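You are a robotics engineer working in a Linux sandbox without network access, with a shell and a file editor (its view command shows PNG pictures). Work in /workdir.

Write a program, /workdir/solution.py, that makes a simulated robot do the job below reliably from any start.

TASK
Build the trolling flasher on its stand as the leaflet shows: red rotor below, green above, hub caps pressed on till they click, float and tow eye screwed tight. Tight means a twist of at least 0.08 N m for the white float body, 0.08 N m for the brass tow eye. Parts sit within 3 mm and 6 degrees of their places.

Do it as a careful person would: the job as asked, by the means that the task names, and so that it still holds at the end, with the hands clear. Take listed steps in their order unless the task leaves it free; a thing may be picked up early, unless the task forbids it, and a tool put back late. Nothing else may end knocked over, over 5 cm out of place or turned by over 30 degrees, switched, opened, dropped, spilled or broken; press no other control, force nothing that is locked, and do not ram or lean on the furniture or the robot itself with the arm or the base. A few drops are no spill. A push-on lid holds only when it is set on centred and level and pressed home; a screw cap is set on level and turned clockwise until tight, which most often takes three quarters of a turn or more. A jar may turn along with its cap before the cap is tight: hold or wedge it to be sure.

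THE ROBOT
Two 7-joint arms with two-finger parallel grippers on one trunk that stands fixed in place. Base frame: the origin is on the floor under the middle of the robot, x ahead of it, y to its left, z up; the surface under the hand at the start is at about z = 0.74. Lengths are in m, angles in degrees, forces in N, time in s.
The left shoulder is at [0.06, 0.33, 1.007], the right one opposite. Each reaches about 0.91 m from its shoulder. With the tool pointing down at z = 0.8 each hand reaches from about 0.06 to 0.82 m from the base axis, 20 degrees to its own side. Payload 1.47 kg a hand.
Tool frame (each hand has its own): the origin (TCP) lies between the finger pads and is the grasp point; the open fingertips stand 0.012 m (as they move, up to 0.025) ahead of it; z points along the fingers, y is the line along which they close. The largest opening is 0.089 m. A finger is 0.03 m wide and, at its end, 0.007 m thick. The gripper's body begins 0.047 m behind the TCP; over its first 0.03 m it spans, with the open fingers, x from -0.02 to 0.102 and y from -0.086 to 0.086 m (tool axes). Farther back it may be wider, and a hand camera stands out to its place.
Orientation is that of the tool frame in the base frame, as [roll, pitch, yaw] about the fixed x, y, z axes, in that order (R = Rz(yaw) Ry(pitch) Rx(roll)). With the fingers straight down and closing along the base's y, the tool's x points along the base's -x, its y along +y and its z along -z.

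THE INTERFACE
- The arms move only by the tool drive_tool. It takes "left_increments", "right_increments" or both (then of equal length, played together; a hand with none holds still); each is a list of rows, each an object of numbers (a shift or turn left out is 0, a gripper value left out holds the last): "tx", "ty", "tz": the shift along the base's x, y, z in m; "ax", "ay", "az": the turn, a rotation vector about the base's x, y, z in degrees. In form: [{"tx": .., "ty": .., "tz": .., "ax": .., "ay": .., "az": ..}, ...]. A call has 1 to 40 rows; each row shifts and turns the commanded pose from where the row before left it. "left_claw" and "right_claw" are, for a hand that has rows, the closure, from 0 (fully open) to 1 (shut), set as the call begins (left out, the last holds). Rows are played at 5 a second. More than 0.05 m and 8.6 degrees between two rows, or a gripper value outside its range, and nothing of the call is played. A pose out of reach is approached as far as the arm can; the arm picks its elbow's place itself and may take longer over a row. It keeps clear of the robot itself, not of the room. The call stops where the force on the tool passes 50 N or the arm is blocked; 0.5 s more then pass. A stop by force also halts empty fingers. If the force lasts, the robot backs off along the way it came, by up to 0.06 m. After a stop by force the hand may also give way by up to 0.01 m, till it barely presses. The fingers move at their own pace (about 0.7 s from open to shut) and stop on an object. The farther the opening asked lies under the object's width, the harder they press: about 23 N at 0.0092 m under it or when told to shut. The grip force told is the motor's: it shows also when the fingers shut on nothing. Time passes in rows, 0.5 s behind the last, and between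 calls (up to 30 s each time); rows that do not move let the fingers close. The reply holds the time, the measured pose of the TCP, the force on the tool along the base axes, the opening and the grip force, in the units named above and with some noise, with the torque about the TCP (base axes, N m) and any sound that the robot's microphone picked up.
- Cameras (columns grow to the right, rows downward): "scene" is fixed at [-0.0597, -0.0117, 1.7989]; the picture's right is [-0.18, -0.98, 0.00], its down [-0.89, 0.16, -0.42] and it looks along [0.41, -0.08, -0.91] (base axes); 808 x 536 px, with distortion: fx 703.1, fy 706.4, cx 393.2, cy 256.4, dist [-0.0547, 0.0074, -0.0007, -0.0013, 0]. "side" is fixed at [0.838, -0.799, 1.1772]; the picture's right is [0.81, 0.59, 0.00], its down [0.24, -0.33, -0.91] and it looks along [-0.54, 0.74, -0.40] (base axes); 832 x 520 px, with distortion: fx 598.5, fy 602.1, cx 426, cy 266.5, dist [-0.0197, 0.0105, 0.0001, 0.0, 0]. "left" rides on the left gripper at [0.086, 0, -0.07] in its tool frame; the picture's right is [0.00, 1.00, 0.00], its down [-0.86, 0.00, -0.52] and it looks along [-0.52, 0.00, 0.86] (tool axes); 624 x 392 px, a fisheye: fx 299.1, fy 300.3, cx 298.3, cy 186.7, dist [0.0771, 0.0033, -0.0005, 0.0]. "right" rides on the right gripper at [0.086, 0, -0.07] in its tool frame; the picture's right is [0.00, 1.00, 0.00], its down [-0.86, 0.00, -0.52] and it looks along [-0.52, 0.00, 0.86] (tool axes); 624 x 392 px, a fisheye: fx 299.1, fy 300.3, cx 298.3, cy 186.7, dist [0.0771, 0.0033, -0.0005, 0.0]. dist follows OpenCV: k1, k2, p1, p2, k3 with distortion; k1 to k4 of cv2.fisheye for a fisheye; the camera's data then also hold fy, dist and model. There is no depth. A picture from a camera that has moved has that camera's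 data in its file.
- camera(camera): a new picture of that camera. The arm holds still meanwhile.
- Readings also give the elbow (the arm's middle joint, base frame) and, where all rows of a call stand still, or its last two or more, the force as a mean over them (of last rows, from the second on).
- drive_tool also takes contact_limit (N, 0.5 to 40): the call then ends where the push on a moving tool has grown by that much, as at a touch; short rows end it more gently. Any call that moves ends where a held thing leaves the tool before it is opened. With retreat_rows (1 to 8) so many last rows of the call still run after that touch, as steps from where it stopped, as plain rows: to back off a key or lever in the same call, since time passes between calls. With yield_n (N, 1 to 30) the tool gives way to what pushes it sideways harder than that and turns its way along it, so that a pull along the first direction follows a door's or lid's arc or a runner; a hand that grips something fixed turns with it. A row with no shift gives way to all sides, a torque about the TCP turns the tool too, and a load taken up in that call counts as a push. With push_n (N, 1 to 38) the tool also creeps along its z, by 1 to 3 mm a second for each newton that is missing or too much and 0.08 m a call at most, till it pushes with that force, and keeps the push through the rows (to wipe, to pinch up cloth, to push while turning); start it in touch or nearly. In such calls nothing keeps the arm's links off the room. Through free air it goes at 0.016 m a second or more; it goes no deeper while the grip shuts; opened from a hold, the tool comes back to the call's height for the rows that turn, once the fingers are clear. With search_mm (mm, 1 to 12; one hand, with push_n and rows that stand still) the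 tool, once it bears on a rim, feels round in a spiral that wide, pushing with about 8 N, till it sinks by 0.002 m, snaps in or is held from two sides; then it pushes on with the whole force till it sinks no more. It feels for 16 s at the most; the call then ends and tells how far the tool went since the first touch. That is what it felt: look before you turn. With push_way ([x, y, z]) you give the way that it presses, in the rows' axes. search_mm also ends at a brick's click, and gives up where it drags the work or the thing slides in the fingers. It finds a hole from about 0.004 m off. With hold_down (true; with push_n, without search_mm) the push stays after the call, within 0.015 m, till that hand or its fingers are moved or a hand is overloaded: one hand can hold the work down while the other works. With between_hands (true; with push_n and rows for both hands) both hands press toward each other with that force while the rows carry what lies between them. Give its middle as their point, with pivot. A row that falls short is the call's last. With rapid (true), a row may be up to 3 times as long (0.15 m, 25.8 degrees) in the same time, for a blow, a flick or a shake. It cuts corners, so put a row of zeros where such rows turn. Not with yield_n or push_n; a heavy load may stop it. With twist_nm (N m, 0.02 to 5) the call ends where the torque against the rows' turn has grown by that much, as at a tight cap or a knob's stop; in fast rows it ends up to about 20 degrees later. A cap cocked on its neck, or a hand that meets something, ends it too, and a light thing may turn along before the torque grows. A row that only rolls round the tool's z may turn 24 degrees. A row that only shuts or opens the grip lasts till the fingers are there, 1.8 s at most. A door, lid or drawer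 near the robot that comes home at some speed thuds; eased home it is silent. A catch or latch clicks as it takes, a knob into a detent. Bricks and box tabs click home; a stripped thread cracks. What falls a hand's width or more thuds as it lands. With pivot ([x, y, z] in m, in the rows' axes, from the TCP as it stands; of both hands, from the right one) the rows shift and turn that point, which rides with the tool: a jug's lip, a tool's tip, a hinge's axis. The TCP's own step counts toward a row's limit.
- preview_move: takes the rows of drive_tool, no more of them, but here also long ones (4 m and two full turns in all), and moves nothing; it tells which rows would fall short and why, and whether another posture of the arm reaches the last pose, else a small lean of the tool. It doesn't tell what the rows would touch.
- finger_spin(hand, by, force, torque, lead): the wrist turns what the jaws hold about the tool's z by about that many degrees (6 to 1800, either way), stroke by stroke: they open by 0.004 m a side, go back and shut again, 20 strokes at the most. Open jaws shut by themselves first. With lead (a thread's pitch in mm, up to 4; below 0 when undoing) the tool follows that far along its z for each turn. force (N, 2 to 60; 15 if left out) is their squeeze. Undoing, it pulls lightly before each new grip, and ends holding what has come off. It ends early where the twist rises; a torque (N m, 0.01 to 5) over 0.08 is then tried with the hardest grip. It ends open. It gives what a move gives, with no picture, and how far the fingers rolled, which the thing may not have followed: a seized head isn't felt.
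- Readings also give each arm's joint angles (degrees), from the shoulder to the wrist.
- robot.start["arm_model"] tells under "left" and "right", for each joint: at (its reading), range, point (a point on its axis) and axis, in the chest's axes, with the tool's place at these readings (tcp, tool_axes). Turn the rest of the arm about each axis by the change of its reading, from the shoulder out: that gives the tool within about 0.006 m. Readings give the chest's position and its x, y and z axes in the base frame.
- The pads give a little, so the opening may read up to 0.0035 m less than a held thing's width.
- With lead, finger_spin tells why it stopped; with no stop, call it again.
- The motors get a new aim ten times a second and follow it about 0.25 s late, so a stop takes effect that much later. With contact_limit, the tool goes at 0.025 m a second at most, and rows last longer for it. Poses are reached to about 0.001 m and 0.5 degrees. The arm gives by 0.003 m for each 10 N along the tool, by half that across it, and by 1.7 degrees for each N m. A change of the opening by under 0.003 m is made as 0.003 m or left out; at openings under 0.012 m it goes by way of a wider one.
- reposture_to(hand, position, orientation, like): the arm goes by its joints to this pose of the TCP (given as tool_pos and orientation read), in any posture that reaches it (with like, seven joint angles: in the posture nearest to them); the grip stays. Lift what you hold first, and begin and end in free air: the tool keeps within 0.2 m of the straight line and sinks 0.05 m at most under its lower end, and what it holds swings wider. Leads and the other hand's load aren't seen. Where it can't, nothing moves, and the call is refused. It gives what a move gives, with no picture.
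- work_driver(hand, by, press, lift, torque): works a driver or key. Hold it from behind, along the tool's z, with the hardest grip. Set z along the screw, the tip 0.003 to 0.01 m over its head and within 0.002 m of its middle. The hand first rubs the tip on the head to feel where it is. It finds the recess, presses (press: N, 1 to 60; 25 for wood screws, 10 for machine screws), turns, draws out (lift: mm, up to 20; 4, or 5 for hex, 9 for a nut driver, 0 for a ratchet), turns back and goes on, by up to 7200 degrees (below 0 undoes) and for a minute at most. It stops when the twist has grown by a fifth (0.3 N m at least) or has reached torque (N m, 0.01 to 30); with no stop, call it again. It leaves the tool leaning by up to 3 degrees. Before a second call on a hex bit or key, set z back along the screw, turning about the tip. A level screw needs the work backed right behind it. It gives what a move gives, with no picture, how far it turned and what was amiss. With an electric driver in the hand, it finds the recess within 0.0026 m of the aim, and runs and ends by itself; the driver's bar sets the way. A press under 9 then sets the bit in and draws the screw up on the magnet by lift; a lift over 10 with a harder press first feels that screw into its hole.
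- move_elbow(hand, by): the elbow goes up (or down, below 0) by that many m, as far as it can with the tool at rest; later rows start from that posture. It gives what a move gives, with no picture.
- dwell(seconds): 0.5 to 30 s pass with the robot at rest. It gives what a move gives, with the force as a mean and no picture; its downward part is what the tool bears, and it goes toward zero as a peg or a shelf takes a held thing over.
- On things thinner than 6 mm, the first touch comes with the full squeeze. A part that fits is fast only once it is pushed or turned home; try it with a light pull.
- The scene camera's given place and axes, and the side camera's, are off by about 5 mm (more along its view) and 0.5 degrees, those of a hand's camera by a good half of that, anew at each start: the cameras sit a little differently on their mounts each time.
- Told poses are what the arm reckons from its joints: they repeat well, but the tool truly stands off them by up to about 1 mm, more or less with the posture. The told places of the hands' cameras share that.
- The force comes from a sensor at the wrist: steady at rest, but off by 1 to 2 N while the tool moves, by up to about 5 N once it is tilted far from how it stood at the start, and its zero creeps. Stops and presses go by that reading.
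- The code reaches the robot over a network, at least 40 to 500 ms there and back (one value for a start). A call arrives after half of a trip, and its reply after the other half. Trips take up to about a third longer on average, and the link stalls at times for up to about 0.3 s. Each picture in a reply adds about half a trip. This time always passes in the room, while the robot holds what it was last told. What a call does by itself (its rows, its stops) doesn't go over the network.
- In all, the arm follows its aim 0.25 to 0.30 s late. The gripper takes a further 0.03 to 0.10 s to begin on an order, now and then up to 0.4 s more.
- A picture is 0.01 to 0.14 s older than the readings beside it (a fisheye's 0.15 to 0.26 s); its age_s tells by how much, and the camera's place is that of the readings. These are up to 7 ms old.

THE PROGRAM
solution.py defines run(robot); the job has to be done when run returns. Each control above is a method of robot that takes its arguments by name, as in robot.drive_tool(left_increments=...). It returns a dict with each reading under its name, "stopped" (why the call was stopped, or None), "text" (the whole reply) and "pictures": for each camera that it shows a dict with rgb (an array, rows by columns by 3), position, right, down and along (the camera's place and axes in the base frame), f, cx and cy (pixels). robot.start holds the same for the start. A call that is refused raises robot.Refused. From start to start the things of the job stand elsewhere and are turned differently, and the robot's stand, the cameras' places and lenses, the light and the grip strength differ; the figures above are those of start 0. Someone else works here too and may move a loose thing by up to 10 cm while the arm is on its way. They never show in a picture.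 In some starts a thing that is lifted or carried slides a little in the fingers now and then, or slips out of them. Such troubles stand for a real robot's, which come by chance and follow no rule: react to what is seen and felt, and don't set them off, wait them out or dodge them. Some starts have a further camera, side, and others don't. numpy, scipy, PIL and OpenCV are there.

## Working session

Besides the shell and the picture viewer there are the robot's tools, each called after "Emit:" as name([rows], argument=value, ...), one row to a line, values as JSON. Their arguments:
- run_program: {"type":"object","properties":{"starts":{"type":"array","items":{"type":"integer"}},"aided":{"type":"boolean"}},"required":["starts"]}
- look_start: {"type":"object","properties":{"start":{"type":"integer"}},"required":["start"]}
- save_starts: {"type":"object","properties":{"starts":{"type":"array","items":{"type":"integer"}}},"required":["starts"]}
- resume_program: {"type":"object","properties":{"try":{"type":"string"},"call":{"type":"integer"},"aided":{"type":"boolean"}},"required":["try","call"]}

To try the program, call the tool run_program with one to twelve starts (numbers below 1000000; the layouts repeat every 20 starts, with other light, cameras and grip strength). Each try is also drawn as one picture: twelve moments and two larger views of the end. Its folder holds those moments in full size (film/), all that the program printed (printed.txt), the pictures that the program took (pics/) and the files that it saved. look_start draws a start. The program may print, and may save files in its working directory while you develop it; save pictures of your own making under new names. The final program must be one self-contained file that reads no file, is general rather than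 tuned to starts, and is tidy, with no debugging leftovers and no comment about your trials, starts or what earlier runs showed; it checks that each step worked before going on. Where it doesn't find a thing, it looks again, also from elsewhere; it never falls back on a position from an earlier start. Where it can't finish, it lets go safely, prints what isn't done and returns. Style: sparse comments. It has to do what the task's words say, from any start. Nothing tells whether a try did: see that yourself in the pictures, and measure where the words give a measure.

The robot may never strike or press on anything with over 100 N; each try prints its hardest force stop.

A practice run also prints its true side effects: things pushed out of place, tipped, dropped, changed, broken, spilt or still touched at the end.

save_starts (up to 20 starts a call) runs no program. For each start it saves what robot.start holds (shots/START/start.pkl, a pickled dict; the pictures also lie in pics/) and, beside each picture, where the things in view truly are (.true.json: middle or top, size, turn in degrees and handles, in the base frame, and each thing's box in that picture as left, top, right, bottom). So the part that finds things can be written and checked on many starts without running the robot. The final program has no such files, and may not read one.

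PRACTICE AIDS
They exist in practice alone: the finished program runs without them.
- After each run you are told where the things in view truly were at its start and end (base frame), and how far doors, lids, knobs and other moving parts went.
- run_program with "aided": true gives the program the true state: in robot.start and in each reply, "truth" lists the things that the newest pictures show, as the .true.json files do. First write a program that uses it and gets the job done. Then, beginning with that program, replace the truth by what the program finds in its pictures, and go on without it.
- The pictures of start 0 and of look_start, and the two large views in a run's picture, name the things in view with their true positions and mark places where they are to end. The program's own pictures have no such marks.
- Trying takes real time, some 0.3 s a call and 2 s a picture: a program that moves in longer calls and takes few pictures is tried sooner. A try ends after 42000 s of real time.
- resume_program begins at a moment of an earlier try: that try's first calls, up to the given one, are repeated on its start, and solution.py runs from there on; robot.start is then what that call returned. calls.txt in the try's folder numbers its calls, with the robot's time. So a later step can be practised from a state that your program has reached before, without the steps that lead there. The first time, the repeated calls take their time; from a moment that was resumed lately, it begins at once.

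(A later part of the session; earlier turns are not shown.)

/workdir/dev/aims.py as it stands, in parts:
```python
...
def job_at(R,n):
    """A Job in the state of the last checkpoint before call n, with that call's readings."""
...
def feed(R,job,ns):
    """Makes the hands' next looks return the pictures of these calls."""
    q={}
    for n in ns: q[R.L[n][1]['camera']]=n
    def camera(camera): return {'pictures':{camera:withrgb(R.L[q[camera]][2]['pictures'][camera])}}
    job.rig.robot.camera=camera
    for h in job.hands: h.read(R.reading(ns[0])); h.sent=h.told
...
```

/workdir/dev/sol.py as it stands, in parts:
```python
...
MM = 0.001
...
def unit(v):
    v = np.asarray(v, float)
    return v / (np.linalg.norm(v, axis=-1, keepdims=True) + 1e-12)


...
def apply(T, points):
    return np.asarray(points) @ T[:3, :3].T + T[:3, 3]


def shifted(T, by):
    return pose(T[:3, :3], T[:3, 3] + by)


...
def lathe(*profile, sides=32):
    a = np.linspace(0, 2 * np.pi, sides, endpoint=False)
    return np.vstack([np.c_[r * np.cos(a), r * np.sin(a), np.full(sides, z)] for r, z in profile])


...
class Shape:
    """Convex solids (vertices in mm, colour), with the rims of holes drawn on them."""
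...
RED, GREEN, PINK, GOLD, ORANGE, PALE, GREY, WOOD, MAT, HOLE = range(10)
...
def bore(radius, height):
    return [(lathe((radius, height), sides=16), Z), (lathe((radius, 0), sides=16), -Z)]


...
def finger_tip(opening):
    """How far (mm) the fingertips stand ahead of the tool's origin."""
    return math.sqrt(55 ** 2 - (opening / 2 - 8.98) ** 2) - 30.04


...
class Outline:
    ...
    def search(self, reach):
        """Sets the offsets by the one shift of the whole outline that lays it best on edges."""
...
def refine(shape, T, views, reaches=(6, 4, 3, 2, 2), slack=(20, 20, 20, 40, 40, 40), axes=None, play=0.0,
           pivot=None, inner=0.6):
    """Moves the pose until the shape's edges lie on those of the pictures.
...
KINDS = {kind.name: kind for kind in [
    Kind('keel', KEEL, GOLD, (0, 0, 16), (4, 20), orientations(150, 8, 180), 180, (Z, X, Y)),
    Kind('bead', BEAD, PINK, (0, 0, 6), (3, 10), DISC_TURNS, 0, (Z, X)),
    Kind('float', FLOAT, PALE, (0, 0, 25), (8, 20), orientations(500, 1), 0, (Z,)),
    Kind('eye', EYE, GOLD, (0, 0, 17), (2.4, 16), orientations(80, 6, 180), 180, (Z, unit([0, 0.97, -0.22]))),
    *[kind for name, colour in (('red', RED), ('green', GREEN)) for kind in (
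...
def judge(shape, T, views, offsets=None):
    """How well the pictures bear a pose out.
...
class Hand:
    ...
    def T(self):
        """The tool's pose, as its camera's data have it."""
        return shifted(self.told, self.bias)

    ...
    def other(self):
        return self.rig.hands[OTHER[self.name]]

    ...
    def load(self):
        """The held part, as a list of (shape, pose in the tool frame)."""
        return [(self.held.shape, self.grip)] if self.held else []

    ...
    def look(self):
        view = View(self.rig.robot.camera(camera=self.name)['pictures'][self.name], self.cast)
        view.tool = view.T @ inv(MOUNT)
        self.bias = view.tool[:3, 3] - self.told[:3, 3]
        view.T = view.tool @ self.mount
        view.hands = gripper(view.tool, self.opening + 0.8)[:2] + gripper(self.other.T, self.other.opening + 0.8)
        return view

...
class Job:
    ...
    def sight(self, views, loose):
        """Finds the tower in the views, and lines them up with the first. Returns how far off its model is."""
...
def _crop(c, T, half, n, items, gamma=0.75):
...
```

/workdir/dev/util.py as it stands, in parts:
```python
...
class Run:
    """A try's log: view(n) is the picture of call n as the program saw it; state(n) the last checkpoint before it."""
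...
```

```bash
cd /workdir; cat > tmp/s2.py <<'E'
import glob,re
import numpy as np
for f in sorted(glob.glob('runs/01[3-7]*/notes.txt')):
    kind=None
    for l in open(f):
        m=re.search(r'======== step (\d+) (.*) \[',l)
        if m: kind=m.group(2); st=m.group(1)
        m=re.search(r'\[(\d+) t.*grip (\w+) \[(.*?)\] \[(.*?)\] judge (\S+) (\S+)',l)
        if m: g=m; first=True
        m=re.search(r'before descent \[(.*)\] entry ([\d.]+) lean (\S+)',l)
        if m: entry=float(m.group(2)); lean=m.group(3)
        m=re.search(r'\] down \[(.*?)\] \[(.*?)\]',l)
        if m and kind=='bead' and first:
            first=False
            z=float(m.group(1).split()[2])
            print(f[5:17],st,g.group(1),'shift',[round(float(a),1) for a in g.group(3).split()],g.group(5),g.group(6),'lean',lean[:4],'depth %.1f'%(entry-z) if z>2.5 else 'through %.1f'%z,m.group(2))
E
python tmp/s2.py; sed -n 1,200p src/e_fit.py; grep -n "def plan_look" -A48 src/j_plan.py
```

```text
013_start2/n 1 69 shift [-0.0, -0.3, 0.5] 0.95 0.56 lean 3.6 depth -0.5 -0.4 0.1 -0.4
013_start5/n 1 71 shift [-0.4, -0.0, 1.9] 0.92 0.66 lean 3.61 depth 5.2  0.1 -0.1 0.8
013_start5/n 9 443 shift [1.3, 0.4, -2.4] 0.99 0.56 lean 1.0 depth 5.7  0.7 -0.4 0.7
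013_start5/n 16 658 shift [0.3, -0.0, -0.9] 0.99 0.66 lean 0.72 through 0.6  0.1 -0.3 4.3
013_start8/n 1 69 shift [0.7, 0.1, -0.8] 0.9 0.51 lean 2.6 through 1.7 0.3 0. 0.5
013_start8/n 9 471 shift [1.8, 0.0, -2.5] 0.96 0.53 lean 3.7 through 0.5 -0.1 0.4 3.2
013_start8/n 16 829 shift [1.1, 0.3, -1.0] 0.99 0.65 lean 2.31 depth 6.3  0.5 -0.5 -0.7
014_start101 1 69 shift [0.2, -0.3, 0.5] 0.91 0.66 lean 6.7 through 1.2 -0.2 -0.8 0.2
014_start101 9 359 shift [1.0, 0.0, -0.3] 0.99 0.65 lean 17.7 depth 6.1 -0.4 0.8 -0.2
014_start101 16 563 shift [-0.8, 0.7, 1.1] 0.96 0.54 lean 0.0 depth 6.4  0.1 -1.1 0.4
014_start102 1 67 shift [1.6, 0.4, -1.0] 0.94 0.5 lean 1.81 through 1.5 -0.7 -0.3 0.2
014_start102 9 323 shift [0.5, 0.4, -0.1] 0.89 0.54 lean 4.3 depth 7.2  0. -0.3 -0.1
014_start102 16 525 shift [0.6, -0.2, -2.0] 0.88 0.48 lean 4.63 depth 6.3  0.2 -1.1 0.7
014_start108 1 69 shift [1.0, 0.6, -0.4] 0.9 0.57 lean 0.95 depth 5.6  0.1 -0.3 0.4
014_start108 9 349 shift [1.5, -0.2, -1.7] 0.99 0.56 lean 2.2 through 0.8 0.6 1.1 5.2
014_start108 16 571 shift [-0.2, 0.0, 0.1] 0.97 0.71 lean 1.25 through 0.5 -0.4 0.8 3.6
015_start100 1 69 shift [-0.6, -0.1, 0.8] 0.99 0.77 lean 13.4 depth 5.6 -0.4 -0.2 0.9
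015_start100 9 345 shift [2.2, 0.5, -3.0] 0.97 0.56 lean 0.45 depth 6.2 -1. 0.3 0.3
015_start100 16 547 shift [-0.2, -0.1, 0.0] 0.97 0.6 lean 1.14 depth 6.1 -0.3 0.4 0.2
015_start104 1 67 shift [-0.4, 0.3, 0.3] 0.95 0.54 lean 3.41 depth 5.8 -0.1 0.2 0.2
015_start104 9 455 shift [1.1, 0.2, -0.7] 0.99 0.6 lean 0.61 depth 6.2 -0.1 -0.1 1.2
015_start104 16 643 shift [-0.1, 0.3, 0.3] 0.93 0.55 lean 1.17 depth 6.5  0.2 -0.4 1.1
015_start107 1 69 shift [0.6, 0.4, -0.3] 0.93 0.5 lean 8.04 depth -0.4 -0.1 0.1 0.4
015_start107 9 427 shift [0.5, 0.6, 0.3] 0.97 0.7 lean 33.7 through -0.2 0.2 0.1 4.6
015_start107 16 605 shift [0.0, -0.1, -1.1] 1.0 0.62 lean 15.9 through 0.3  0.2 -0.2 4.7
015_start113 1 69 shift [1.4, 0.4, -1.9] 0.93 0.57 lean 0.95 depth -0.9  0.2 -0.1 0.4
015_start113 9 416 shift [1.5, 0.5, -0.9] 0.93 0.65 lean 29.2 depth 6.5 -1.5 -3.1 0.1
015_start113 16 618 shift [-1.8, 0.0, 1.1] 0.83 0.53 lean 0.86 depth 2.5 -0.9 -0.2 -0.3
015_start119 1 69 shift [-0.2, -0.6, 1.4] 0.89 0.64 lean 45.4 depth 6.3 -0.9 0.2 1. 
015_start119 9 307 shift [0.3, -0.0, 0.8] 1.0 0.69 lean 0.51 through -0.4 0.1 0.3 2.5
015_start119 16 637 shift [0.8, -0.6, -1.1] 0.92 0.58 lean 0.71 depth 6.4 -0.7 0.5 -0.1
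016_start103 1 69 shift [-1.2, 0.2, 1.0] 0.95 0.6 lean 8.01 through 0.7 0.1 0.7 0.4
016_start103 9 324 shift [0.9, -0.5, -0.8] 0.85 0.5 lean 2.02 depth 0.2 -0.2 0.2 0.3
016_start103 16 582 shift [0.8, -0.1, -1.4] 1.0 0.74 lean 2.2 through 0.5 -0.2 0.3 4.4
016_start105 1 70 shift [-0.2, -0.5, -0.3] 0.97 0.64 lean 2.81 through -0.1 -0.8 0.9 3.6
016_start105 9 363 shift [1.2, 0.2, -1.7] 0.99 0.61 lean 2.51 depth 6.1  0. -0.9 0.6
016_start105 16 666 shift [-1.0, 0.2, 0.5] 0.91 0.52 lean 3.72 depth 7.0 -0.5 0.4 0.1
016_start106 1 68 shift [-0.6, -0.1, -0.8] 0.95 0.64 lean 3.21 through 0.6 0.4 0.8 0.4
016_start106 9 444 shift [0.7, -0.8, -0.2] 0.89 0.51 lean 3.2 depth 6.5 -0.1 0.2 0.9
016_start106 16 679 shift [0.7, -0.1, -0.4] 1.0 0.64 lean 2.25 depth 6.6 -0.2 -0.4 0.8
016_start109 1 80 shift [0.5, -0.1, -0.5] 0.98 0.65 lean 2.41 through 0.6 -0.1 0.5 0. 
016_start109 9 322 shift [-0.6, -0.2, 0.3] 0.87 0.5 lean 0.5 depth 8.0 0.2 0. 1. 
016_start109 16 502 shift [1.8, -0.6, -0.9] 0.94 0.58 lean 0.0 depth 5.7 0.4 0.9 0.1
016_start110 1 66 shift [0.5, -0.0, -0.5] 0.99 0.65 lean 13.5 depth 5.8 -0.1 -0.1 0. 
016_start110 9 330 shift [1.7, 0.6, -2.7] 0.85 0.47 lean 2.7 depth 7.1 -0.5 0.2 0.6
016_start110 16 536 shift [1.2, -0.2, -1.6] 0.99 0.57 lean 2.2 depth 6.3 0.5 0. 0.6
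016_start111 1 68 shift [-0.2, 0.3, 0.5] 0.9 0.61 lean 2.7 depth 6.0 0.2 0.6 0.2
017_start112 1 70 shift [-0.6, -0.2, 0.8] 1.0 0.72 lean 14.4 depth 6.2 -0.4 0.4 0.6
017_start112 9 353 shift [-2.0, -0.2, 1.4] 0.76 0.48 lean 1.22 depth 4.5  0.4 0.1 -0.1
017_start112 9 415 shift [0.8, -0.3, -0.3] 0.92 0.63 lean 4.63 depth 6.2 -0.6 0.6 0.5
017_start114 1 75 shift [0.3, -0.5, -0.6] 0.97 0.59 lean 1.24 depth 5.2 0. 0. 0.1
017_start114 9 355 shift [1.1, 0.2, -1.6] 0.99 0.63 lean 2.06 depth 5.7 0.1 0.6 0.5
017_start114 16 585 shift [-0.8, -0.3, 1.5] 0.96 0.56 lean 4.61 depth 7.7 -0.9 0.2 0.4
017_start115 1 109 shift [-0.7, -0.2, 0.5] 0.95 0.55 lean 1.04 depth 6.2 -0.8 -0.9 0.8
017_start115 9 375 shift [1.3, -0.1, -2.4] 1.0 0.69 lean 18.2 depth 6.1 -0.2 -0.5 0.9
017_start115 16 580 shift [-0.4, 0.5, -0.2] 0.94 0.54 lean 2.47 depth 6.4  0. -0.4 0.3
017_start116 1 70 shift [-2.8, 0.0, 1.9] 0.82 0.45 lean 2.11 depth 2.5  0. -0.1 0.3
017_start116 9 445 shift [0.3, 0.1, -1.5] 0.98 0.59 lean 1.68 through 1.2 -0.9 -0.1 4.5
017_start116 16 651 shift [1.3, 0.1, -0.3] 0.95 0.47 lean 2.21 depth 7.6 -0.8 -0.5 0. 
017_start117 1 102 shift [0.4, -0.3, -0.7] 0.99 0.62 lean 0.89 depth 5.6 0.3 0.4 0.7
017_start117 9 432 shift [0.2, -0.7, 0.6] 0.97 0.53 lean 2.61 through -0.6  0.4 -2.1 3.6
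017_start117 16 624 shift [-0.4, -0.3, 0.2] 0.98 0.64 lean 2.28 depth 8.0  0.4 0.4 -0.6
017_start118 1 71 shift [-0.2, -0.0, -0.0] 0.99 0.72 lean 12.6 depth 5.6 -0.3 -0.2 -0.2
017_start118 9 350 shift [1.5, -0.0, -1.4] 0.94 0.53 lean 4.2 through 0.9 0.2 0. 4.3

def refine(shape, T, views, reaches=(6, 4, 3, 2, 2), slack=(20, 20, 20, 40, 40, 40), axes=None, play=0.0,
           pivot=None, inner=0.6):
    """Moves the pose until the shape's edges lie on those of the pictures.

    `slack` is how far (mm, degrees) it may be off, along and about `axes`;
    `play` is how far (mm) the cameras may disagree with each other.
    """
    start, count = T, len(views)
    pivot = shape.middle if pivot is None else pivot
    A = np.kron(np.eye(2), np.eye(3) if axes is None else axes)
    prior = A @ np.diag(1 / (np.array(slack) * np.repeat([MM, np.pi / 180], 3)) ** 2) @ A.T
    offsets = np.zeros((count, 3))
    for reach in reaches:
        middle = apply(T, pivot)
        rows, misses, weights = [], [], []
        for k, view in enumerate(views):
            line = Outline(view, shape, shifted(T, offsets[k]))
            if len(line.uv) < 4:
                continue
            (line.search if reach > 6 else line.measure)(reach)
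            side = line.side @ T[:3, :3].T
            J = np.zeros((len(side), 6 + 3 * count))
            J[:, :3] = J[:, 6 + 3 * k:9 + 3 * k] = side
            J[:, 3:6] = np.cross(apply(T, line.points) - middle, side)
            rows.append(J * line.scale[:, None])
            misses.append(line.offset)
            weights.append(line.weight * line.strength * np.where(line.outer, 1.0, inner))
        if not rows:
            break
        J, miss, weight = np.vstack(rows), np.concatenate(misses), np.concatenate(weights)
        P = np.eye(6 + 3 * count) / (max(play, 1e-3) * MM) ** 2
        P[:6, :6] = prior
        away = np.r_[middle - apply(start, pivot), np.radians(turn_of(T @ inv(start))), offsets.ravel()]
        x = np.zeros(len(P))
        for width in (0.6, 0.3, 0.2):
            w = weight / (1 + ((miss - J @ x) / (width * reach)) ** 2) ** 2 / 0.8 ** 2
            x = np.linalg.solve((J.T * w) @ J + P, (J.T * w) @ miss - P @ away)
        T = shifted(turned(T, turn(np.degrees(x[3:6])), middle), x[:3])
        offsets += x[6:].reshape(-1, 3)
    return T, offsets


MOUNT = pose(Rotation.from_euler('xyz', [-31.14, 0, 90], degrees=True).as_matrix(), [0.0863, 0, -0.0705])
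KNUCKLES = Shape([(box((-20, 20), (-90, 90), (-47, -21)), GREY)], spacing=20)


def calibrate(views, opening):
    """Where a hand's camera truly sits in the tool frame, from the open fingers in its pictures."""
    view = copy.copy(views[0])
    view.signal = sum(v.signal for v in views) / len(views)
    view.T, view.hands, view.blockers = MOUNT, [], [(KNUCKLES, np.eye(4))]
    fingers = finger_shape(opening)
    line = Outline(view, fingers, np.eye(4))
    points, across = line.points[line.outer][::2], line.across[line.outer][::2]
    best = np.zeros(3)
    for step, probe in ((2 * MM, 4), (0.5 * MM, 1.5)):
        shifts = best + step * box(*[range(-4, 5)] * 3)
        uv = view.project(points + shifts[:, None])
        contrast = sample(view.signal, uv + probe * across)[..., 0] - sample(view.signal, uv - probe * across)[..., 0]
        best = shifts[contrast.clip(-5, 15).mean(1).argmax()]
    T = refine(fingers, pose(None, best), [view], (3, 2, 2, 1.5), (3, 3, 3, 0.25, 0.25, 0.25), pivot=view.eye, inner=0)[0]
    return inv(T) @ MOUNT


312:def plan_look(hand, points, space, bodies, banned=(), side=None, apart_by=80, rise=40):
313-    """A pose from which the hand's camera shows the points past the bodies, from `apart_by` degrees off a side."""
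314-    centre = points.mean(0)
315-    poses = np.concatenate([OUTLOOKS, [shifted(hand.T, -centre)]])
316-    poses[:, :3, 3] += centre
317-    camera = hand.T @ MOUNT
318-    far, aim = norm(camera[:3, 3] - centre), angle(camera[:3, 2], centre - camera[:3, 3])
319-    sides = np.vstack([OUTLOOK_SIDES, unit(camera[:3, 3] - centre)])
320-    bounds = np.r_[OUTLOOK_COSTS, (far - 0.15) * 14 if aim < 24 else np.inf]
321-    bounds += ((np.degrees(np.arcsin(sides[:, 2])) - rise) / 35) ** 2
322-    if side is not None:
323-        bounds += ((np.degrees(np.arccos(np.clip(sides @ unit(side), -1, 1))) - apart_by) / (0.45 * apart_by)) ** 2
324-    bounds += 12 * np.maximum(0, 0.1 - (poses[:, :3, 3] - 0.1 * poses[:, :3, 2] - space.room.stand[:3, 3])[:, 1] * hand.side)
325-    bounds += np.abs(hand.chain.roll(poses) - hand.chain.roll(hand.T)) / 300
326-    for T in banned:
327-        bounds[(np.linalg.norm(poses[:, :3, 3] - T[:3, 3], axis=1) < 0.04) & (poses[:, :3, 2] @ T[:3, 2] > 0.93)] = np.inf
328-    tried = np.flatnonzero(bounds < bounds.min() + 6)
329-    around = Space(space.room, space.bodies + [body for other in space.others for body in other.bodies[1:]])
330-    corners = OUTERMOST @ poses[tried, :3, :3].transpose(0, 2, 1) + poses[tried, None, :3, 3]
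331-    bounds[tried[around.of_points(corners, 0.02).min(1) < 0.018]] = np.inf
332-    bounds += 2 * np.maximum(0, poses[:, :2, 2] @ unit(hand.chain.shoulder - centre)[:2])
333-    tried = np.argsort(bounds)[:300]
334-    q, cost = hand.chain.solve(poses[tried])
335-
336-    def exact(i):
337-        T = poses[tried[i]]
338-        eye = apply(T, MOUNT[:3, 3])
339-        if space.clearance(hand.stance(T, q[i], OPEN), 0.014) > 0.012:
340-            hidden = np.any([shape.hides(apply(inv(S), eye), apply(inv(S), points), -4 * MM)
341-                             for shape, S in bodies + gripper(T, OPEN)[:1]], 0)
342-            return bounds[tried[i]] + cost[i] + 3 * hidden.mean(), T
343-
344-    found = cheapest(bounds[tried] + cost, exact, 150)
345-    return found and found[1]
346-
```

```bash
cd /workdir; grep -h "^\[353 " runs/017_start112/notes.txt | cut -c1-200; grep -h "^\[70 " runs/017_start116/notes.txt| cut -c1-200; grep -h "^\[618 " runs/015_start113/notes.txt| cut -c1-200; cat dev/aims.py; cat src/d_view.py; ls runs/*/pics | grep -c png; du -sh runs
```

```text
[353 t578 c61] sight [-0.13 0.22 1.34] [ 0.03 -0.28 0.86] apart [ 0.76 -0.36 -1.21] 0.79 0.81
[353 t578 c62] slid? ((83.86), (0.75), (0.48)) ((76.64), (0.71), (0.48)) (0.00, 0.55)
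[353 t578 c62] grip right [-1.99 -0.19 1.44] [ 0.06 -1.44 0. ] judge 0.76 0.48 opening 13.9
[70 t107 c32] sight [-0.07 -1.02 0.22] [0.09 0.02 0.15] apart [-0.28 1.03 1.18] 0.81 0.67
[70 t107 c33] slid? ((90.97), (0.81), (0.44)) ((87.76), (0.80), (0.43)) (0.00, 1.48)
[70 t107 c33] grip left [-2.79 0.01 1.87] [ 0.25 -2.14 0. ] judge 0.82 0.45 opening 14.7
[618 t958 c125] sight [-0.18 0.44 1.88] [ 0.09 0.08 -1.9 ] apart [-0.93 -0.38 -1.98] 0.95 0.68
[618 t958 c125] slid? ((101.28), (0.83), (0.52)) ((108.92), (0.90), (0.51)) (0.00, 12.09)
[618 t958 c125] grip right [-1.81 0.02 1.06] [ 0.45 -0.7 -0. ] judge 0.83 0.53 opening 14.9
import sys,re; sys.path[:0]=['/workdir/dev','/workdir']
from util import *
import sol
OLD=[16,48,60,72,72,72,72,84,94,138,150,162,162,162,162,174,184,196]
NAMES={'keel':'keel','bead':'bead','red hub':'red rotor','green hub':'green rotor','red vane':'red leaf','green vane':'green leaf','red cap':'red hub cap','green cap':'green hub cap'}
MID={'keel':(0,0,43.5),'bead':(0,0,6),'hub':(0,0,12),'cap':(0,0,5.2),'vane':(37.25,0,1.8)}
class Fake:
    Refused=Exception
def job_at(R,n):
    """A Job in the state of the last checkpoint before call n, with that call's readings."""
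    rb=Fake(); rb.start=R.L[0][2]; job=Job(rb); st=R.state(n)
    job.room=job.tower.room=st['room']; job.loose,job.tower.parts=st['loose'],st['parts']; job.__dict__.update(st.get('extra',{}))
    if isinstance(job.offered,bool): job.offered=None
    if R.dir.split('/')[-1]<'013':
        for k,p in enumerate(job.tower.parts): p.T=shifted(p.T,Z*(STEPS[k][1]-OLD[k])*MM)
    for h in job.hands: h.__dict__.update(st['hands'][h.name]); h.read(R.reading(n))
    for h in job.hands: h.sent=h.told
    return job
def mockjob(w,n):
    rb=Fake(); rb.start=pickle.load(open(f'/workdir/shots/{w}/start.pkl','rb')); job=Job(rb); st=load_state(f'/workdir/tmp/mock{w}/state_{n:04d}.pkl')
    job.room=job.tower.room=st['room']; job.loose,job.tower.parts=st['loose'],st['parts']; job.__dict__.update(st['extra'])
    for h in job.hands: h.__dict__.update(st['hands'][h.name])
    return job
def feed(R,job,ns):
    """Makes the hands' next looks return the pictures of these calls."""
    q={}
    for n in ns: q[R.L[n][1]['camera']]=n
    def camera(camera): return {'pictures':{camera:withrgb(R.L[q[camera]][2]['pictures'][camera])}}
    job.rig.robot.camera=camera
    for h in job.hands: h.read(R.reading(ns[0])); h.sent=h.told
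def episodes(name):
    """Lists of the calls at which the aims of one set_on ended."""
    out=[]; prev=''
    for l in open(f'/workdir/runs/{name}/notes.txt'):
        m=re.match(r'\[(\d+) .*?\] (\S+)',l)
        if not m: continue
        if m[2].startswith('====='): out.append([])
        if m[2]=='grip' and prev=='sight': out[-1].append(int(m[1]))
        if m[2] not in('slid?','spun?'): prev=m[2]
    return [e for e in out if e]
def truth_at(R,n): return next(x[2]['truth'] for x in R.L[n::-1] if isinstance(x[2],dict) and 'truth' in x[2])
def error(R,n,job,hand,D):
    tr=truth_at(R,n); k=hand.held
    def near(name,P):
        c=[np.array(t['centre']) for t in tr if NAMES.get(name,'?') in t['name']]
        c=min(c,key=lambda c:norm(c-P)) if c else None
        return c if c is not None and norm(c-P)<0.012 else None
    if k.sort not in MID: return None
    P=apply(hand.T@hand.grip,np.array(MID[k.sort])*MM); t=near(k.name,P)
    if t is None: return None
    refs=[job.tower.last('hub')] if k.sort=='vane' else [p for p in job.tower.head() if p.kind.sort in('keel','bead','hub','cap')] or job.tower.parts[-1:]
    es=[]
    for p in refs:
        if p.kind.sort in MID:
            Q=apply(D@p.T,np.array(MID[p.kind.sort])*MM); u=near(p.kind.name,Q)
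            if u is not None: es.append(Q-u)
    if not es:
        u=[np.array(x['centre']) for x in tr if 'stand' in x['name']][0]; z=job.tower.top(); Q=apply(D,np.r_[job.room.stand[:2,3],z]); es=[Q-np.r_[u[:2],z]]
    return (P-t)/MM,np.mean(es,0)/MM
if __name__=='__main__':
    res=[]
    for name in sys.argv[2:]:
        R=Run(name)
        for ep in episodes(name):
            job=job_at(R,ep[0]); hand=next(h for h in job.hands if h.held); D=None
            for i,n in enumerate(ep[:1]):
                feed(R,job,[n-1,n]); g=hand.grip
                try: D,views=job.aim(hand)
                except Setback as e: print(name,n,hand.held.name,e); break
                res.append(dict(run=name,n=n,i=i,kind=hand.held.name,step=len(job.tower.parts),err=error(R,n,job,hand,D),D=D,grip=hand.grip,before=g,tool=hand.T,trim=views[1].trim,
                    dz=(apply(D,np.r_[job.room.stand[:2,3],job.tower.top()])[2]-job.tower.top())/MM))
    pickle.dump(res,open(f'/workdir/tmp/aims_{sys.argv[1]}.pkl','wb'))

# ------------------------------------------------------------------ vision

LUMA_CHROMA = np.array([[0.3, 0.5, 0.2], [1.0, -1.0, 0.0], [0.35, 0.35, -0.7]], np.float32)


# Colours as lines in the plane of log(red / green) and log(blue / green), with the mat's colour as the reference.
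MAT_TINT = np.array([-0.14, -0.16, 4.58], np.float32)
TINTS = {MAT: [(-0.16, -0.16), (-0.1, -0.16)],
         GREY: [(0.02, -0.02), (0.12, -0.15)],
         WOOD: [(0.18, -0.3), (0.28, -0.43)],
         GREEN: [(-0.27, -0.3), (-1.2, -0.75), (-0.6, -1.2), (-0.2, -0.45)],
         RED: [(0.6, -0.12), (1.6, -0.25), (1.4, -0.7), (0.75, -0.25)],
         PINK: [(0.38, 0.02), (0.8, 0.22), (1.5, 0.55)],
         GOLD: [(0.15, -0.7), (0.2, -1.7), (0.48, -1.5), (0.33, -0.7)],
         ORANGE: [(0.5, -0.5), (0.8, -0.9)]}


def tint_table():
    grid = np.stack(np.meshgrid(*[(np.arange(256) - 128) / 64] * 2, indexing='ij'), -1)
    far = np.full((256, 256, HOLE + 1), 99.0)
    for colour, line in TINTS.items():
        for a, b in itertools.pairwise(np.array(line)):
            s = np.clip((grid - a) @ (b - a) / norm(b - a) ** 2, 0, 1)
            far[..., colour] = np.minimum(far[..., colour], np.linalg.norm(grid - a - s[..., None] * (b - a), axis=2))
    share = np.exp((far.min(2, keepdims=True) - far) / 0.025)
    return (share / share.sum(2, keepdims=True)).astype(np.float32)


TINT_TABLE = tint_table()


def tints(rgb):
    log = np.log(cv2.GaussianBlur(rgb.astype(np.float32), (0, 0), 0.6) + 8)
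    return np.dstack([log[..., 0] - log[..., 1], log[..., 2] - log[..., 1], log[..., 1]])


def colour_cast(images):
    t = np.vstack([tints(rgb)[::4, ::4].reshape(-1, 3) for rgb in images])
    mat = (t[:, 0] < -0.04) & (t[:, 0] > -0.35) & (np.abs(t[:, 1] + 0.16) < 0.15) & (t[:, 2] > 3.8)
    return np.median(t[mat], 0) - MAT_TINT if mat.sum() > 200 else np.zeros(3, np.float32)


def sample(image, uv):
    flat = uv.reshape(-1, 1, 2).astype(np.float32)
    flat = np.pad(flat, ((0, -len(flat) % 64), (0, 0), (0, 0))).reshape(-1, 64, 2)
    out = cv2.remap(image, flat, None, cv2.INTER_LINEAR, borderMode=cv2.BORDER_REPLICATE)
    return out.reshape(-1, *image.shape[2:])[:uv.size // 2].reshape(*uv.shape[:-1], *image.shape[2:])


class View:
    """A picture with the camera's pose. `hands` and `blockers` are (shape, pose) pairs known to stand in it."""

    def __init__(self, picture, cast=0.0):
        axes = np.array([picture['right'], picture['down'], picture['along']], float).T
        self.T = pose(Rotation.from_matrix(axes).as_matrix(), picture['position'])
        self.focal = np.array([picture['f'], picture['fy']], float)
        self.centre = np.array([picture['cx'], picture['cy']], float)
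        self.dist = np.array(picture['dist'], float)
        self.fisheye = picture['model'] == 'fisheye'
        self.rgb = np.asarray(picture['rgb'])
        self.size = np.array(self.rgb.shape[1::-1])
        self.signal = cv2.GaussianBlur(self.rgb.astype(np.float32), (0, 0), 0.5) @ LUMA_CHROMA.T
        self.cast, self.hands, self.blockers, self.trim = cast, [], [], np.zeros(3)
        self.claimed = np.zeros(self.rgb.shape[:2], np.uint16)

    def codes(self):
        t = tints(self.rgb) - self.cast
        t = t * [64, 64, 255 / 0.4] + [128.5, 128.5, -3.6 * 255 / 0.4]
        glare = np.minimum(self.rgb[..., 0] - 222.0, self.rgb[..., 1] - 185.0) * 12
        return np.clip(np.dstack([t, glare]), 0, 255).astype(np.uint8)

    def share(self, colours, at=...):
        """How far pixels belong to the colours. Glare counts as brass."""
        a, b, light, glare = np.moveaxis(self.codes[at], -1, 0)
        pale = np.equal(colours, PALE)
        share = TINT_TABLE[a, b, np.where(pale, GREY, colours)] * np.where(pale, light / np.float32(255), 1)
        return np.maximum(share, np.equal(colours, GOLD) * glare / np.float32(255))

    def free(self, colours, at=...):
        return self.claimed[at] >> colours & 1 == 0

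    @property
    def eye(self):
        return self.T[:3, 3]

    def stretch(self, t):
        k, s = self.dist, t * t
        if self.fisheye:
            return 1 + s * (k[0] + s * (k[1] + s * (k[2] + s * k[3])))
        return 1 + s * (k[0] + s * k[1])

    def project(self, points):
        q = (points - self.eye) @ self.T[:3, :3]
        r = np.hypot(q[..., 0], q[..., 1]) + 1e-12
        t = np.arctan2(r, q[..., 2])
        t = np.minimum(t, 1.6) if self.fisheye else np.tan(np.minimum(t, 1.0))
        return q[..., :2] * (t * self.stretch(t) / r)[..., None] * self.focal + self.centre

    def rays(self, uv):
        xy = (np.asarray(uv, float) - self.centre) / self.focal
        r = np.hypot(xy[..., 0], xy[..., 1]) + 1e-12
        t = r
        for _ in range(10):
            t = r / self.stretch(t)
        t = t if self.fisheye else np.arctan(t)
        return np.concatenate([xy * (np.sin(t) / r)[..., None], np.cos(t)[..., None]], -1) @ self.T[:3, :3].T

    def on_level(self, uv, z):
        ray = self.rays(uv)
        return self.eye + ray * ((z - self.eye[2]) / np.minimum(ray[..., 2], -1e-3))[..., None]

    def shows(self, points, margin=3, sunk=0.8 * MM):
        uv = self.project(points)
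        ok = ((uv > margin) & (uv < self.size - 1 - margin)).all(-1)
        for shape, T in self.hands + self.blockers:
            eye, local = apply(inv(T), self.eye), apply(inv(T), points)
            near = ok & (np.linalg.norm(np.cross(unit(local - eye), shape.middle - eye), axis=1) < shape.radius)
            if near.any():
                ok[near] = ~shape.hides(eye, local[near], -sunk)
        return ok

    def cover(self, shape, T, samples=1500):
        """Pixels that the shape covers, its colour there, and the area (square mm) that each stands for."""
        uv = self.project(apply(T, shape.vertices))
        size = norm(apply(T, shape.middle) - self.eye) / self.focal[0]
        step = max(1, round(shape.radius / size / math.sqrt(samples)))
        low, high = np.maximum(uv.min(0) - 2, 0) // step * step, np.minimum(uv.max(0) + 3, self.size)
        uv = np.mgrid[int(low[0]):max(int(high[0]), int(low[0])):step, int(low[1]):max(int(high[1]), int(low[1])):step]
        uv = uv.reshape(2, -1).T
        rays = self.rays(uv)
        depths = shape.depths(apply(inv(T), self.eye), rays @ T[:3, :3])
        i = np.flatnonzero(np.isfinite(depths.min(1)))
        i = i[self.shows(self.eye + rays[i] * depths[i].min(1)[:, None])]
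        return uv[i], shape.colours[depths[i].argmin(1)], (step * size / MM) ** 2

    def agreement(self, uv, colours):
        u, v = np.clip(uv[..., 0], 0, self.size[0] - 1), np.clip(uv[..., 1], 0, self.size[1] - 1)
        counts = self.free(colours, (v, u)) & (u == uv[..., 0]) & (v == uv[..., 1])
        return counts * (2 * self.share(colours, (v, u)) - 1)

    def claim(self, shape, T):
        """Marks the shape's pixels as explained."""
        for vertices, colour in shape.solids:
            points = apply(T, vertices)
            if ((points - self.eye) @ self.T[:3, 2]).min() > 0.01:
                mask = np.zeros(self.rgb.shape[:2], np.uint8)
                hull = cv2.convexHull(self.project(points).round().astype(np.int32))
                cv2.polylines(cv2.fillConvexPoly(mask, hull, 1), [hull], True, 1, 4)
                for c in {PINK: (PINK, RED), GREY: (GREY, PALE), PALE: (PALE, GOLD), ORANGE: (ORANGE, GOLD)}.get(colour, (colour,)):
                    self.claimed[mask > 0] |= 1 << c


class Outline:
    """The edges of a shape that a view shows, and where the picture has them."""

    def __init__(self, view, shape, T):
        eye = apply(inv(T), view.eye)
        ray = unit(shape.edge - eye)
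        f1, f2 = (ray * shape.n1).sum(1), (ray * shape.n2).sum(1)
        limb = f1 * f2 < 0
        i = np.flatnonzero(limb | (shape.sharp & (np.maximum(f1, f2) < -0.12)))
        i = i[np.abs((ray[i] * shape.along[i]).sum(1)) < 0.95]
        i = i[~shape.hides(eye, shape.edge[i])]
        self.possible = shape.weight[i].sum()
        i = i[view.shows(apply(T, shape.edge[i]))]
        side = unit(np.cross(shape.along[i], ray[i]))
        side *= np.where((side * (shape.n1[i] + shape.n2[i])).sum(1) < 0, -1, 1)[:, None]
        self.view, self.index = view, i
        self.points, self.side = shape.edge[i], side
        self.colour, self.weight = shape.edge_colour[i], shape.weight[i]
        self.outer = limb[i] & ~shape.hides(eye, self.points + side * 0.7 * MM, 1.0)
        self.uv = view.project(apply(T, self.points))
        self.tangent = unit(view.project(apply(T, self.points + shape.along[i] * 0.1 * MM)) - self.uv)
        self.across = self.tangent[:, ::-1] * [1, -1]
        step = ((view.project(apply(T, self.points + side * 0.1 * MM)) - self.uv) * self.across).sum(1)
        self.across *= np.sign(step)[:, None]
        self.scale = np.abs(step) / (0.1 * MM)

    def measure(self, reach):
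        """Sets each point's offset (pixels) to the likeliest edge within reach, and that edge's strength."""
        s = np.arange(-reach - 1.5, reach + 1.6, 0.5)
        line = self.uv[:, None] + self.across[:, None] * s[:, None]
        colours = sum(sample(self.view.signal, line + k * self.tangent[:, None]) for k in (-1, 0, 1)) / 3
        slope = np.linalg.norm(colours[:, 3:] - colours[:, :-3], axis=2) / (0.4 + colours[:, 2:-1, 0] / 200)
        s = (s[3:] + s[:-3])[1:-1] / 2
        before, here, after = slope[:, :-2], slope[:, 1:-1], slope[:, 2:]
        merit = np.where((here >= before) & (here > after), np.sqrt(here), 0) * np.exp(-(s / reach) ** 2)
        k = merit.argmax(1)
        n = np.arange(len(k))
        a, b, c = before[n, k], here[n, k], after[n, k]
        self.offset = s[k] + np.clip(0.25 * (a - c) / np.minimum(a - 2 * b + c, -1e-6), -0.3, 0.3)
        self.strength = np.where(merit[n, k] > 0, np.clip((b - 3) / 15, 0, 1), 0)

    def search(self, reach):
        """Sets the offsets by the one shift of the whole outline that lays it best on edges."""
        s = np.arange(-1.5 * reach - 2, 1.5 * reach + 2.1, 0.5)
        colours = sample(self.view.signal, self.uv[:, None] + self.across[:, None] * s[:, None])
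        slope = np.linalg.norm(colours[:, 3:] - colours[:, :-3], axis=2) / (0.4 + colours[:, 2:-1, 0] / 200)
        shifts = np.mgrid[-reach:reach + 1, -reach:reach + 1].reshape(2, -1).T
        offsets = shifts @ self.across.T
        found = np.clip((slope - 3) / 15, 0, 1)[np.arange(len(slope)), ((offsets - s[0] - 0.5) * 2).astype(int)]
        merit = found @ (self.weight * np.where(self.outer | (self.colour == HOLE), 1, 0.5))
        best = (merit * (1 - 0.1 * (shifts ** 2).sum(1) / reach ** 2)).argmax()
        self.offset, self.strength = offsets[best], found[best]


4407
2.9G	runs
```

```bash
cd /workdir; cat > tmp/s3.py <<'E'
import sys,glob,re; sys.path[:0]=['/workdir/dev','/workdir']
from aims import *
out=[]
for f in sorted(glob.glob('runs/01[3-7]*/notes.txt')):
    name=f.split('/')[1]; kind=None; R=None
    for l in open(f):
        m=re.search(r'======== step (\d+) (.*) \[',l)
        if m: kind=m.group(2); st=m.group(1)
        m=re.search(r'\[(\d+) t.*grip (\w+) \[(.*?)\] \[(.*?)\] judge (\S+) (\S+)',l)
        if m: g=m; first=True
        m=re.search(r'before descent \[(.*)\] entry ([\d.]+) lean (\S+)',l)
        if m: entry=float(m.group(2))
        m=re.search(r'\] down \[(.*?)\] \[(.*?)\]',l)
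        if m and first and kind is not None and kind.split()[-1] in('bead','hub','cap'):
            first=False
            z=float(m.group(1).split()[2]); depth=entry-z; n=int(g.group(1))
            R=R or Run(name)
            try:
                job=job_at(R,n); hand=next(h for h in job.hands if h.held); feed(R,job,[n-1,n])
                views=[hand.look(),hand.other.look()]; D=job.sight(views,[(hand.held.shape,hand.T@hand.grip)])
            except Exception as e:
                print(name,n,'skip',repr(e)[:60]); continue
            for v in views:
                v.blockers=[(s,T) for s,T in v.blockers]
            pickle.dump(dict(name=name,n=n,kind=kind,views=views,T=hand.T,grip=hand.grip,depth=depth,z=z,shift=np.array(g.group(3).split(),float),D=D),open(f'/workdir/tmp/held/{name}_{n}.pkl','wb'))
E
mkdir -p tmp/held; export OMP_NUM_THREADS=1; time python tmp/s3.py; ls tmp/held | wc -l; du -sh tmp/held
```

```text
159
1.8G	tmp/held
real	1m26.245s
user	1m21.989s
sys	0m3.581s
```

```bash
cd /workdir; cat > tmp/s4.py <<'E'
import sys,glob,re; sys.path[:0]=['/workdir/dev','/workdir']
from aims import *
ims=[]
for name in sys.argv[1:]:
    d=pickle.load(open(f'tmp/held/{name}.pkl','rb')); kind=KINDS[d['kind']]; views=d['views']; Th=d['T']
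    T=shifted(Th@d['grip'],Th[:3,:3]@d['shift']*MM)
    s=unit(views[0].eye-apply(T,kind.core))
    print(name,'depth',d['depth'],'shift',d['shift'],'below tips nominal',(d['grip'][2,3]/MM-finger_tip(14.4)).round(1), 'watcher in tool',(unit(views[1].eye-apply(T,kind.core))@Th[:3,:3]).round(2))
    for a in (-2,0,2,4,6,8):
        S=shifted(T,s*a*MM)
        print('  ',a,*[np.round(judge(kind.shape,S,[v]),2) for v in views])
    up=d['depth'] if d['depth']<5 else 0
    ims.append(np.hstack([sol._crop(v,apply(T,kind.core),0.016,350,it) for v in views for it in ([(kind.shape,T)],[(kind.shape,shifted(T,s*up/s[2]*MM))])]))
cv2.imwrite('tmp/m.jpg',np.vstack(ims)[...,::-1],[cv2.IMWRITE_JPEG_QUALITY,92])
E
python tmp/s4.py 017_start112_353 017_start116_70 015_start113_618 015_start100_345
```

```text
017_start112_353 depth 4.530000000000001 shift [-1.99 -0.19  1.44] below tips nominal 4.2 watcher in tool [-0.04  0.99 -0.11]
   -2 [262.83   0.98   0.64  17.84] [-118.      0.      0.    -10.92]
   0 [258.64   0.97   0.64  17.28] [-89.41   0.     0.03  -9.18]
   2 [236.39   0.96   0.56  11.4 ] [-65.33   0.     0.    -8.92]
   4 [201.2    0.95   0.43   2.01] [-38.14   0.     0.01  -6.96]
   6 [162.15   0.92   0.28  -8.07] [13.    1.    0.86  4.33]
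   8 [133.94   0.9    0.2  -13.82] [0. 1. 1. 0.]
017_start116_70 depth 2.509999999999998 shift [-2.79  0.01  1.87] below tips nominal 2.8 watcher in tool [ 0.52 -0.85 -0.11]
   -2 [256.51   0.99   0.58  13.87] [-95.23   0.01   0.   -10.37]
   0 [245.25   0.98   0.54  11.08] [-66.34   0.02   0.05  -7.8 ]
   2 [221.12   0.97   0.46   4.54] [-42.54   0.04   0.    -7.54]
   4 [189.21   0.96   0.34  -4.52] [2.75 0.23 0.55 1.6 ]
   6 [157.05   0.95   0.23 -13.16] [0. 1. 1. 0.]
   8 [136.8    0.93   0.18 -17.66] [-13.86   1.     0.01  -4.62]
015_start113_618 depth 2.5100000000000016 shift [-1.81  0.02  1.06] below tips nominal 2.8 watcher in tool [ 0.49  0.86 -0.13]
   -2 [261.21   0.95   0.66  20.86] [-74.45   0.     0.01  -8.72]
   0 [251.12   0.94   0.65  19.67] [-48.85   0.     0.    -7.49]
   2 [222.71   0.92   0.56  12.81] [-9.42  0.    0.34 -0.83]
   4 [187.17   0.9    0.44   3.31] [0. 1. 1. 0.]
   6 [146.83   0.88   0.31  -7.16] [0. 1. 1. 0.]
   8 [121.62   0.86   0.25 -12.5 ] [4.24 0.   0.92 6.28]
015_start100_345 depth 6.170000000000002 shift [ 2.22  0.49 -3.  ] below tips nominal 4.2 watcher in tool [-0.05 -1.   -0.08]
   -2 [235.02   0.98   0.53   8.61] [-38.84   0.     0.01  -7.29]
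   0 [222.94   0.97   0.49   5.82] [15.56  1.    0.95  5.19]
   2 [201.69   0.96   0.41   0.56] [0. 1. 1. 0.]
   4 [175.95   0.95   0.31  -5.88] [0. 1. 1. 0.]
   6 [150.2    0.92   0.23 -11.05] [0. 1. 1. 0.]
   8 [136.77   0.91   0.19 -13.44] [0. 1. 1. 0.]
```

View /workdir/tmp/m.jpg

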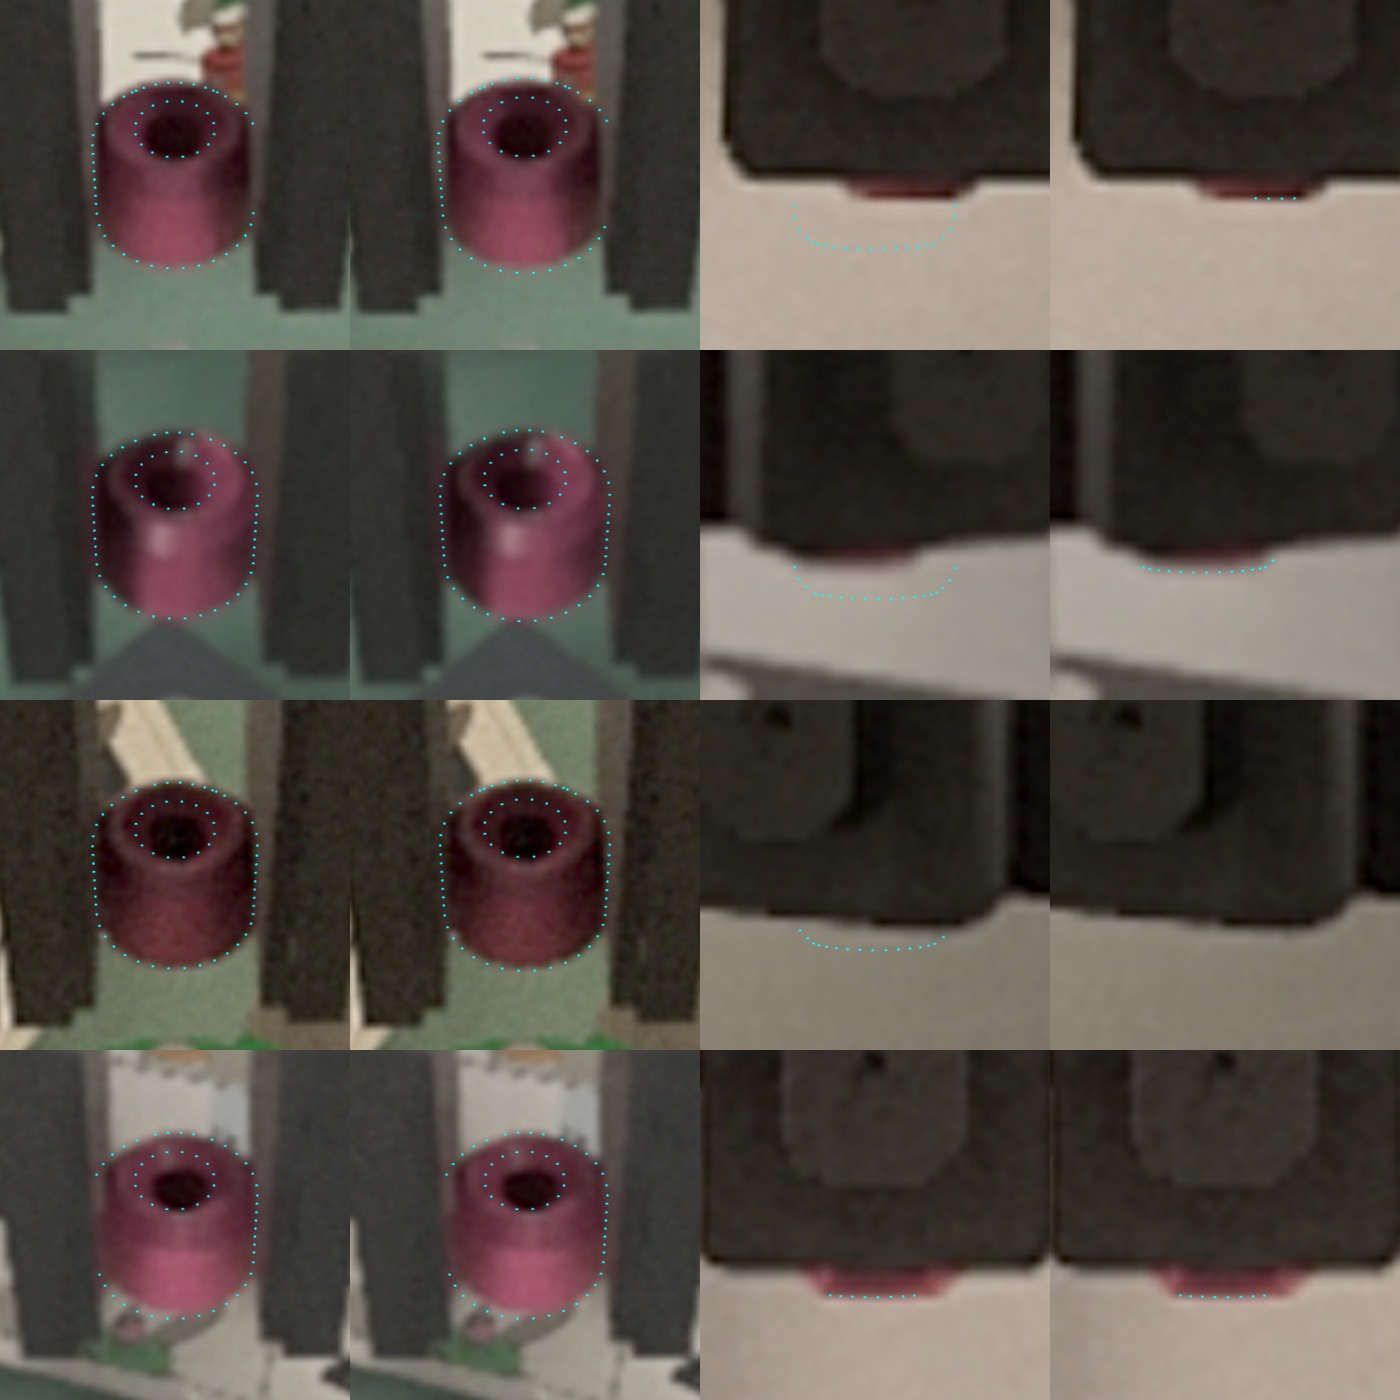

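```bash
cd /workdir; cat > tmp/s5.py <<'E'
import sys,glob,re; sys.path[:0]=['/workdir/dev','/workdir']
from aims import *
from sol import *
data=[]
for f in sorted(glob.glob('tmp/held/*.pkl')):
    d=pickle.load(open(f,'rb'))
    if d['kind']!='bead' or d['z']<2.5: continue
    kind=KINDS['bead']; Th=d['T']; T=shifted(Th@d['grip'],Th[:3,:3]@d['shift']*MM); s=unit(d['views'][0].eye-apply(T,kind.core))
    up=d['depth']+0.3 if d['depth']<5 else d['depth']-6.1
    d['true']=shifted(T,s*up/s[2]*MM); d['s']=s; data.append(d)
print(len(data))
def trial(R,r,c,b,h=12):
    sh=Shape([(lathe((r,0),(R,c),(R,h-c),(r,h)),PINK)],bore(b,h),spacing=1.2); tot=[]; err=[]
    for d in data:
        s=d['s']; u=unit(np.cross(s,Z)); A=np.c_[s,u,np.cross(s,u)]; v=d['views'][:1]
        S,_=refine(sh,d['true'],v,(3,2,2),(0.05,2,2,2,2,2),A); tot.append(judge(sh,S,v)[1:3])
        S,_=refine(sh,S,v,(3,2,2),(5,2,2,2,2,2),A); err.append((apply(S,kind.core)-apply(d['true'],kind.core))@s/MM)
    print(R,r,c,b,h,np.mean(tot,0).round(3),'along',np.mean(err).round(2),np.std(err).round(2),flush=True)
for p in eval(sys.argv[1]): trial(*p)
E
python tmp/s5.py "[(7.4,6,1.5,3.6),(7.2,5.6,1.5,3.6),(7.0,5.5,1.5,3.6),(7.0,5.5,1.5,2.8),(7.0,5,2,2.8),(7.2,5,2,2.8),(7.0,6,1,2.8),(6.8,5.5,1.5,2.8),(7.0,5.5,1.5,2.5),(7.0,5.5,1.5,3.1),(7.2,5.5,1.5,2.8,11.6)]"
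```

```text
46
7.4 6 1.5 3.6 12 [0.942 0.523] along -2.86 2.3
7.2 5.6 1.5 3.6 12 [0.956 0.554] along -1.12 2.25
7.0 5.5 1.5 3.6 12 [0.965 0.579] along 0.15 2.15
7.0 5.5 1.5 2.8 12 [0.965 0.557] along 0.07 2.32
7.0 5 2 2.8 12 [0.972 0.514] along 0.63 2.75
7.2 5 2 2.8 12 [0.968 0.504] along 0.72 2.47
7.0 6 1 2.8 12 [0.947 0.528] along -1.86 2.16
6.8 5.5 1.5 2.8 12 [0.97 0.54] along 1.72 2.32
7.0 5.5 1.5 2.5 12 [0.965 0.573] along 0.05 2.37
7.0 5.5 1.5 3.1 12 [0.965 0.549] along 0.02 2.33
7.2 5.5 1.5 2.8 11.6 [0.962 0.542] along -0.33 2.39
```

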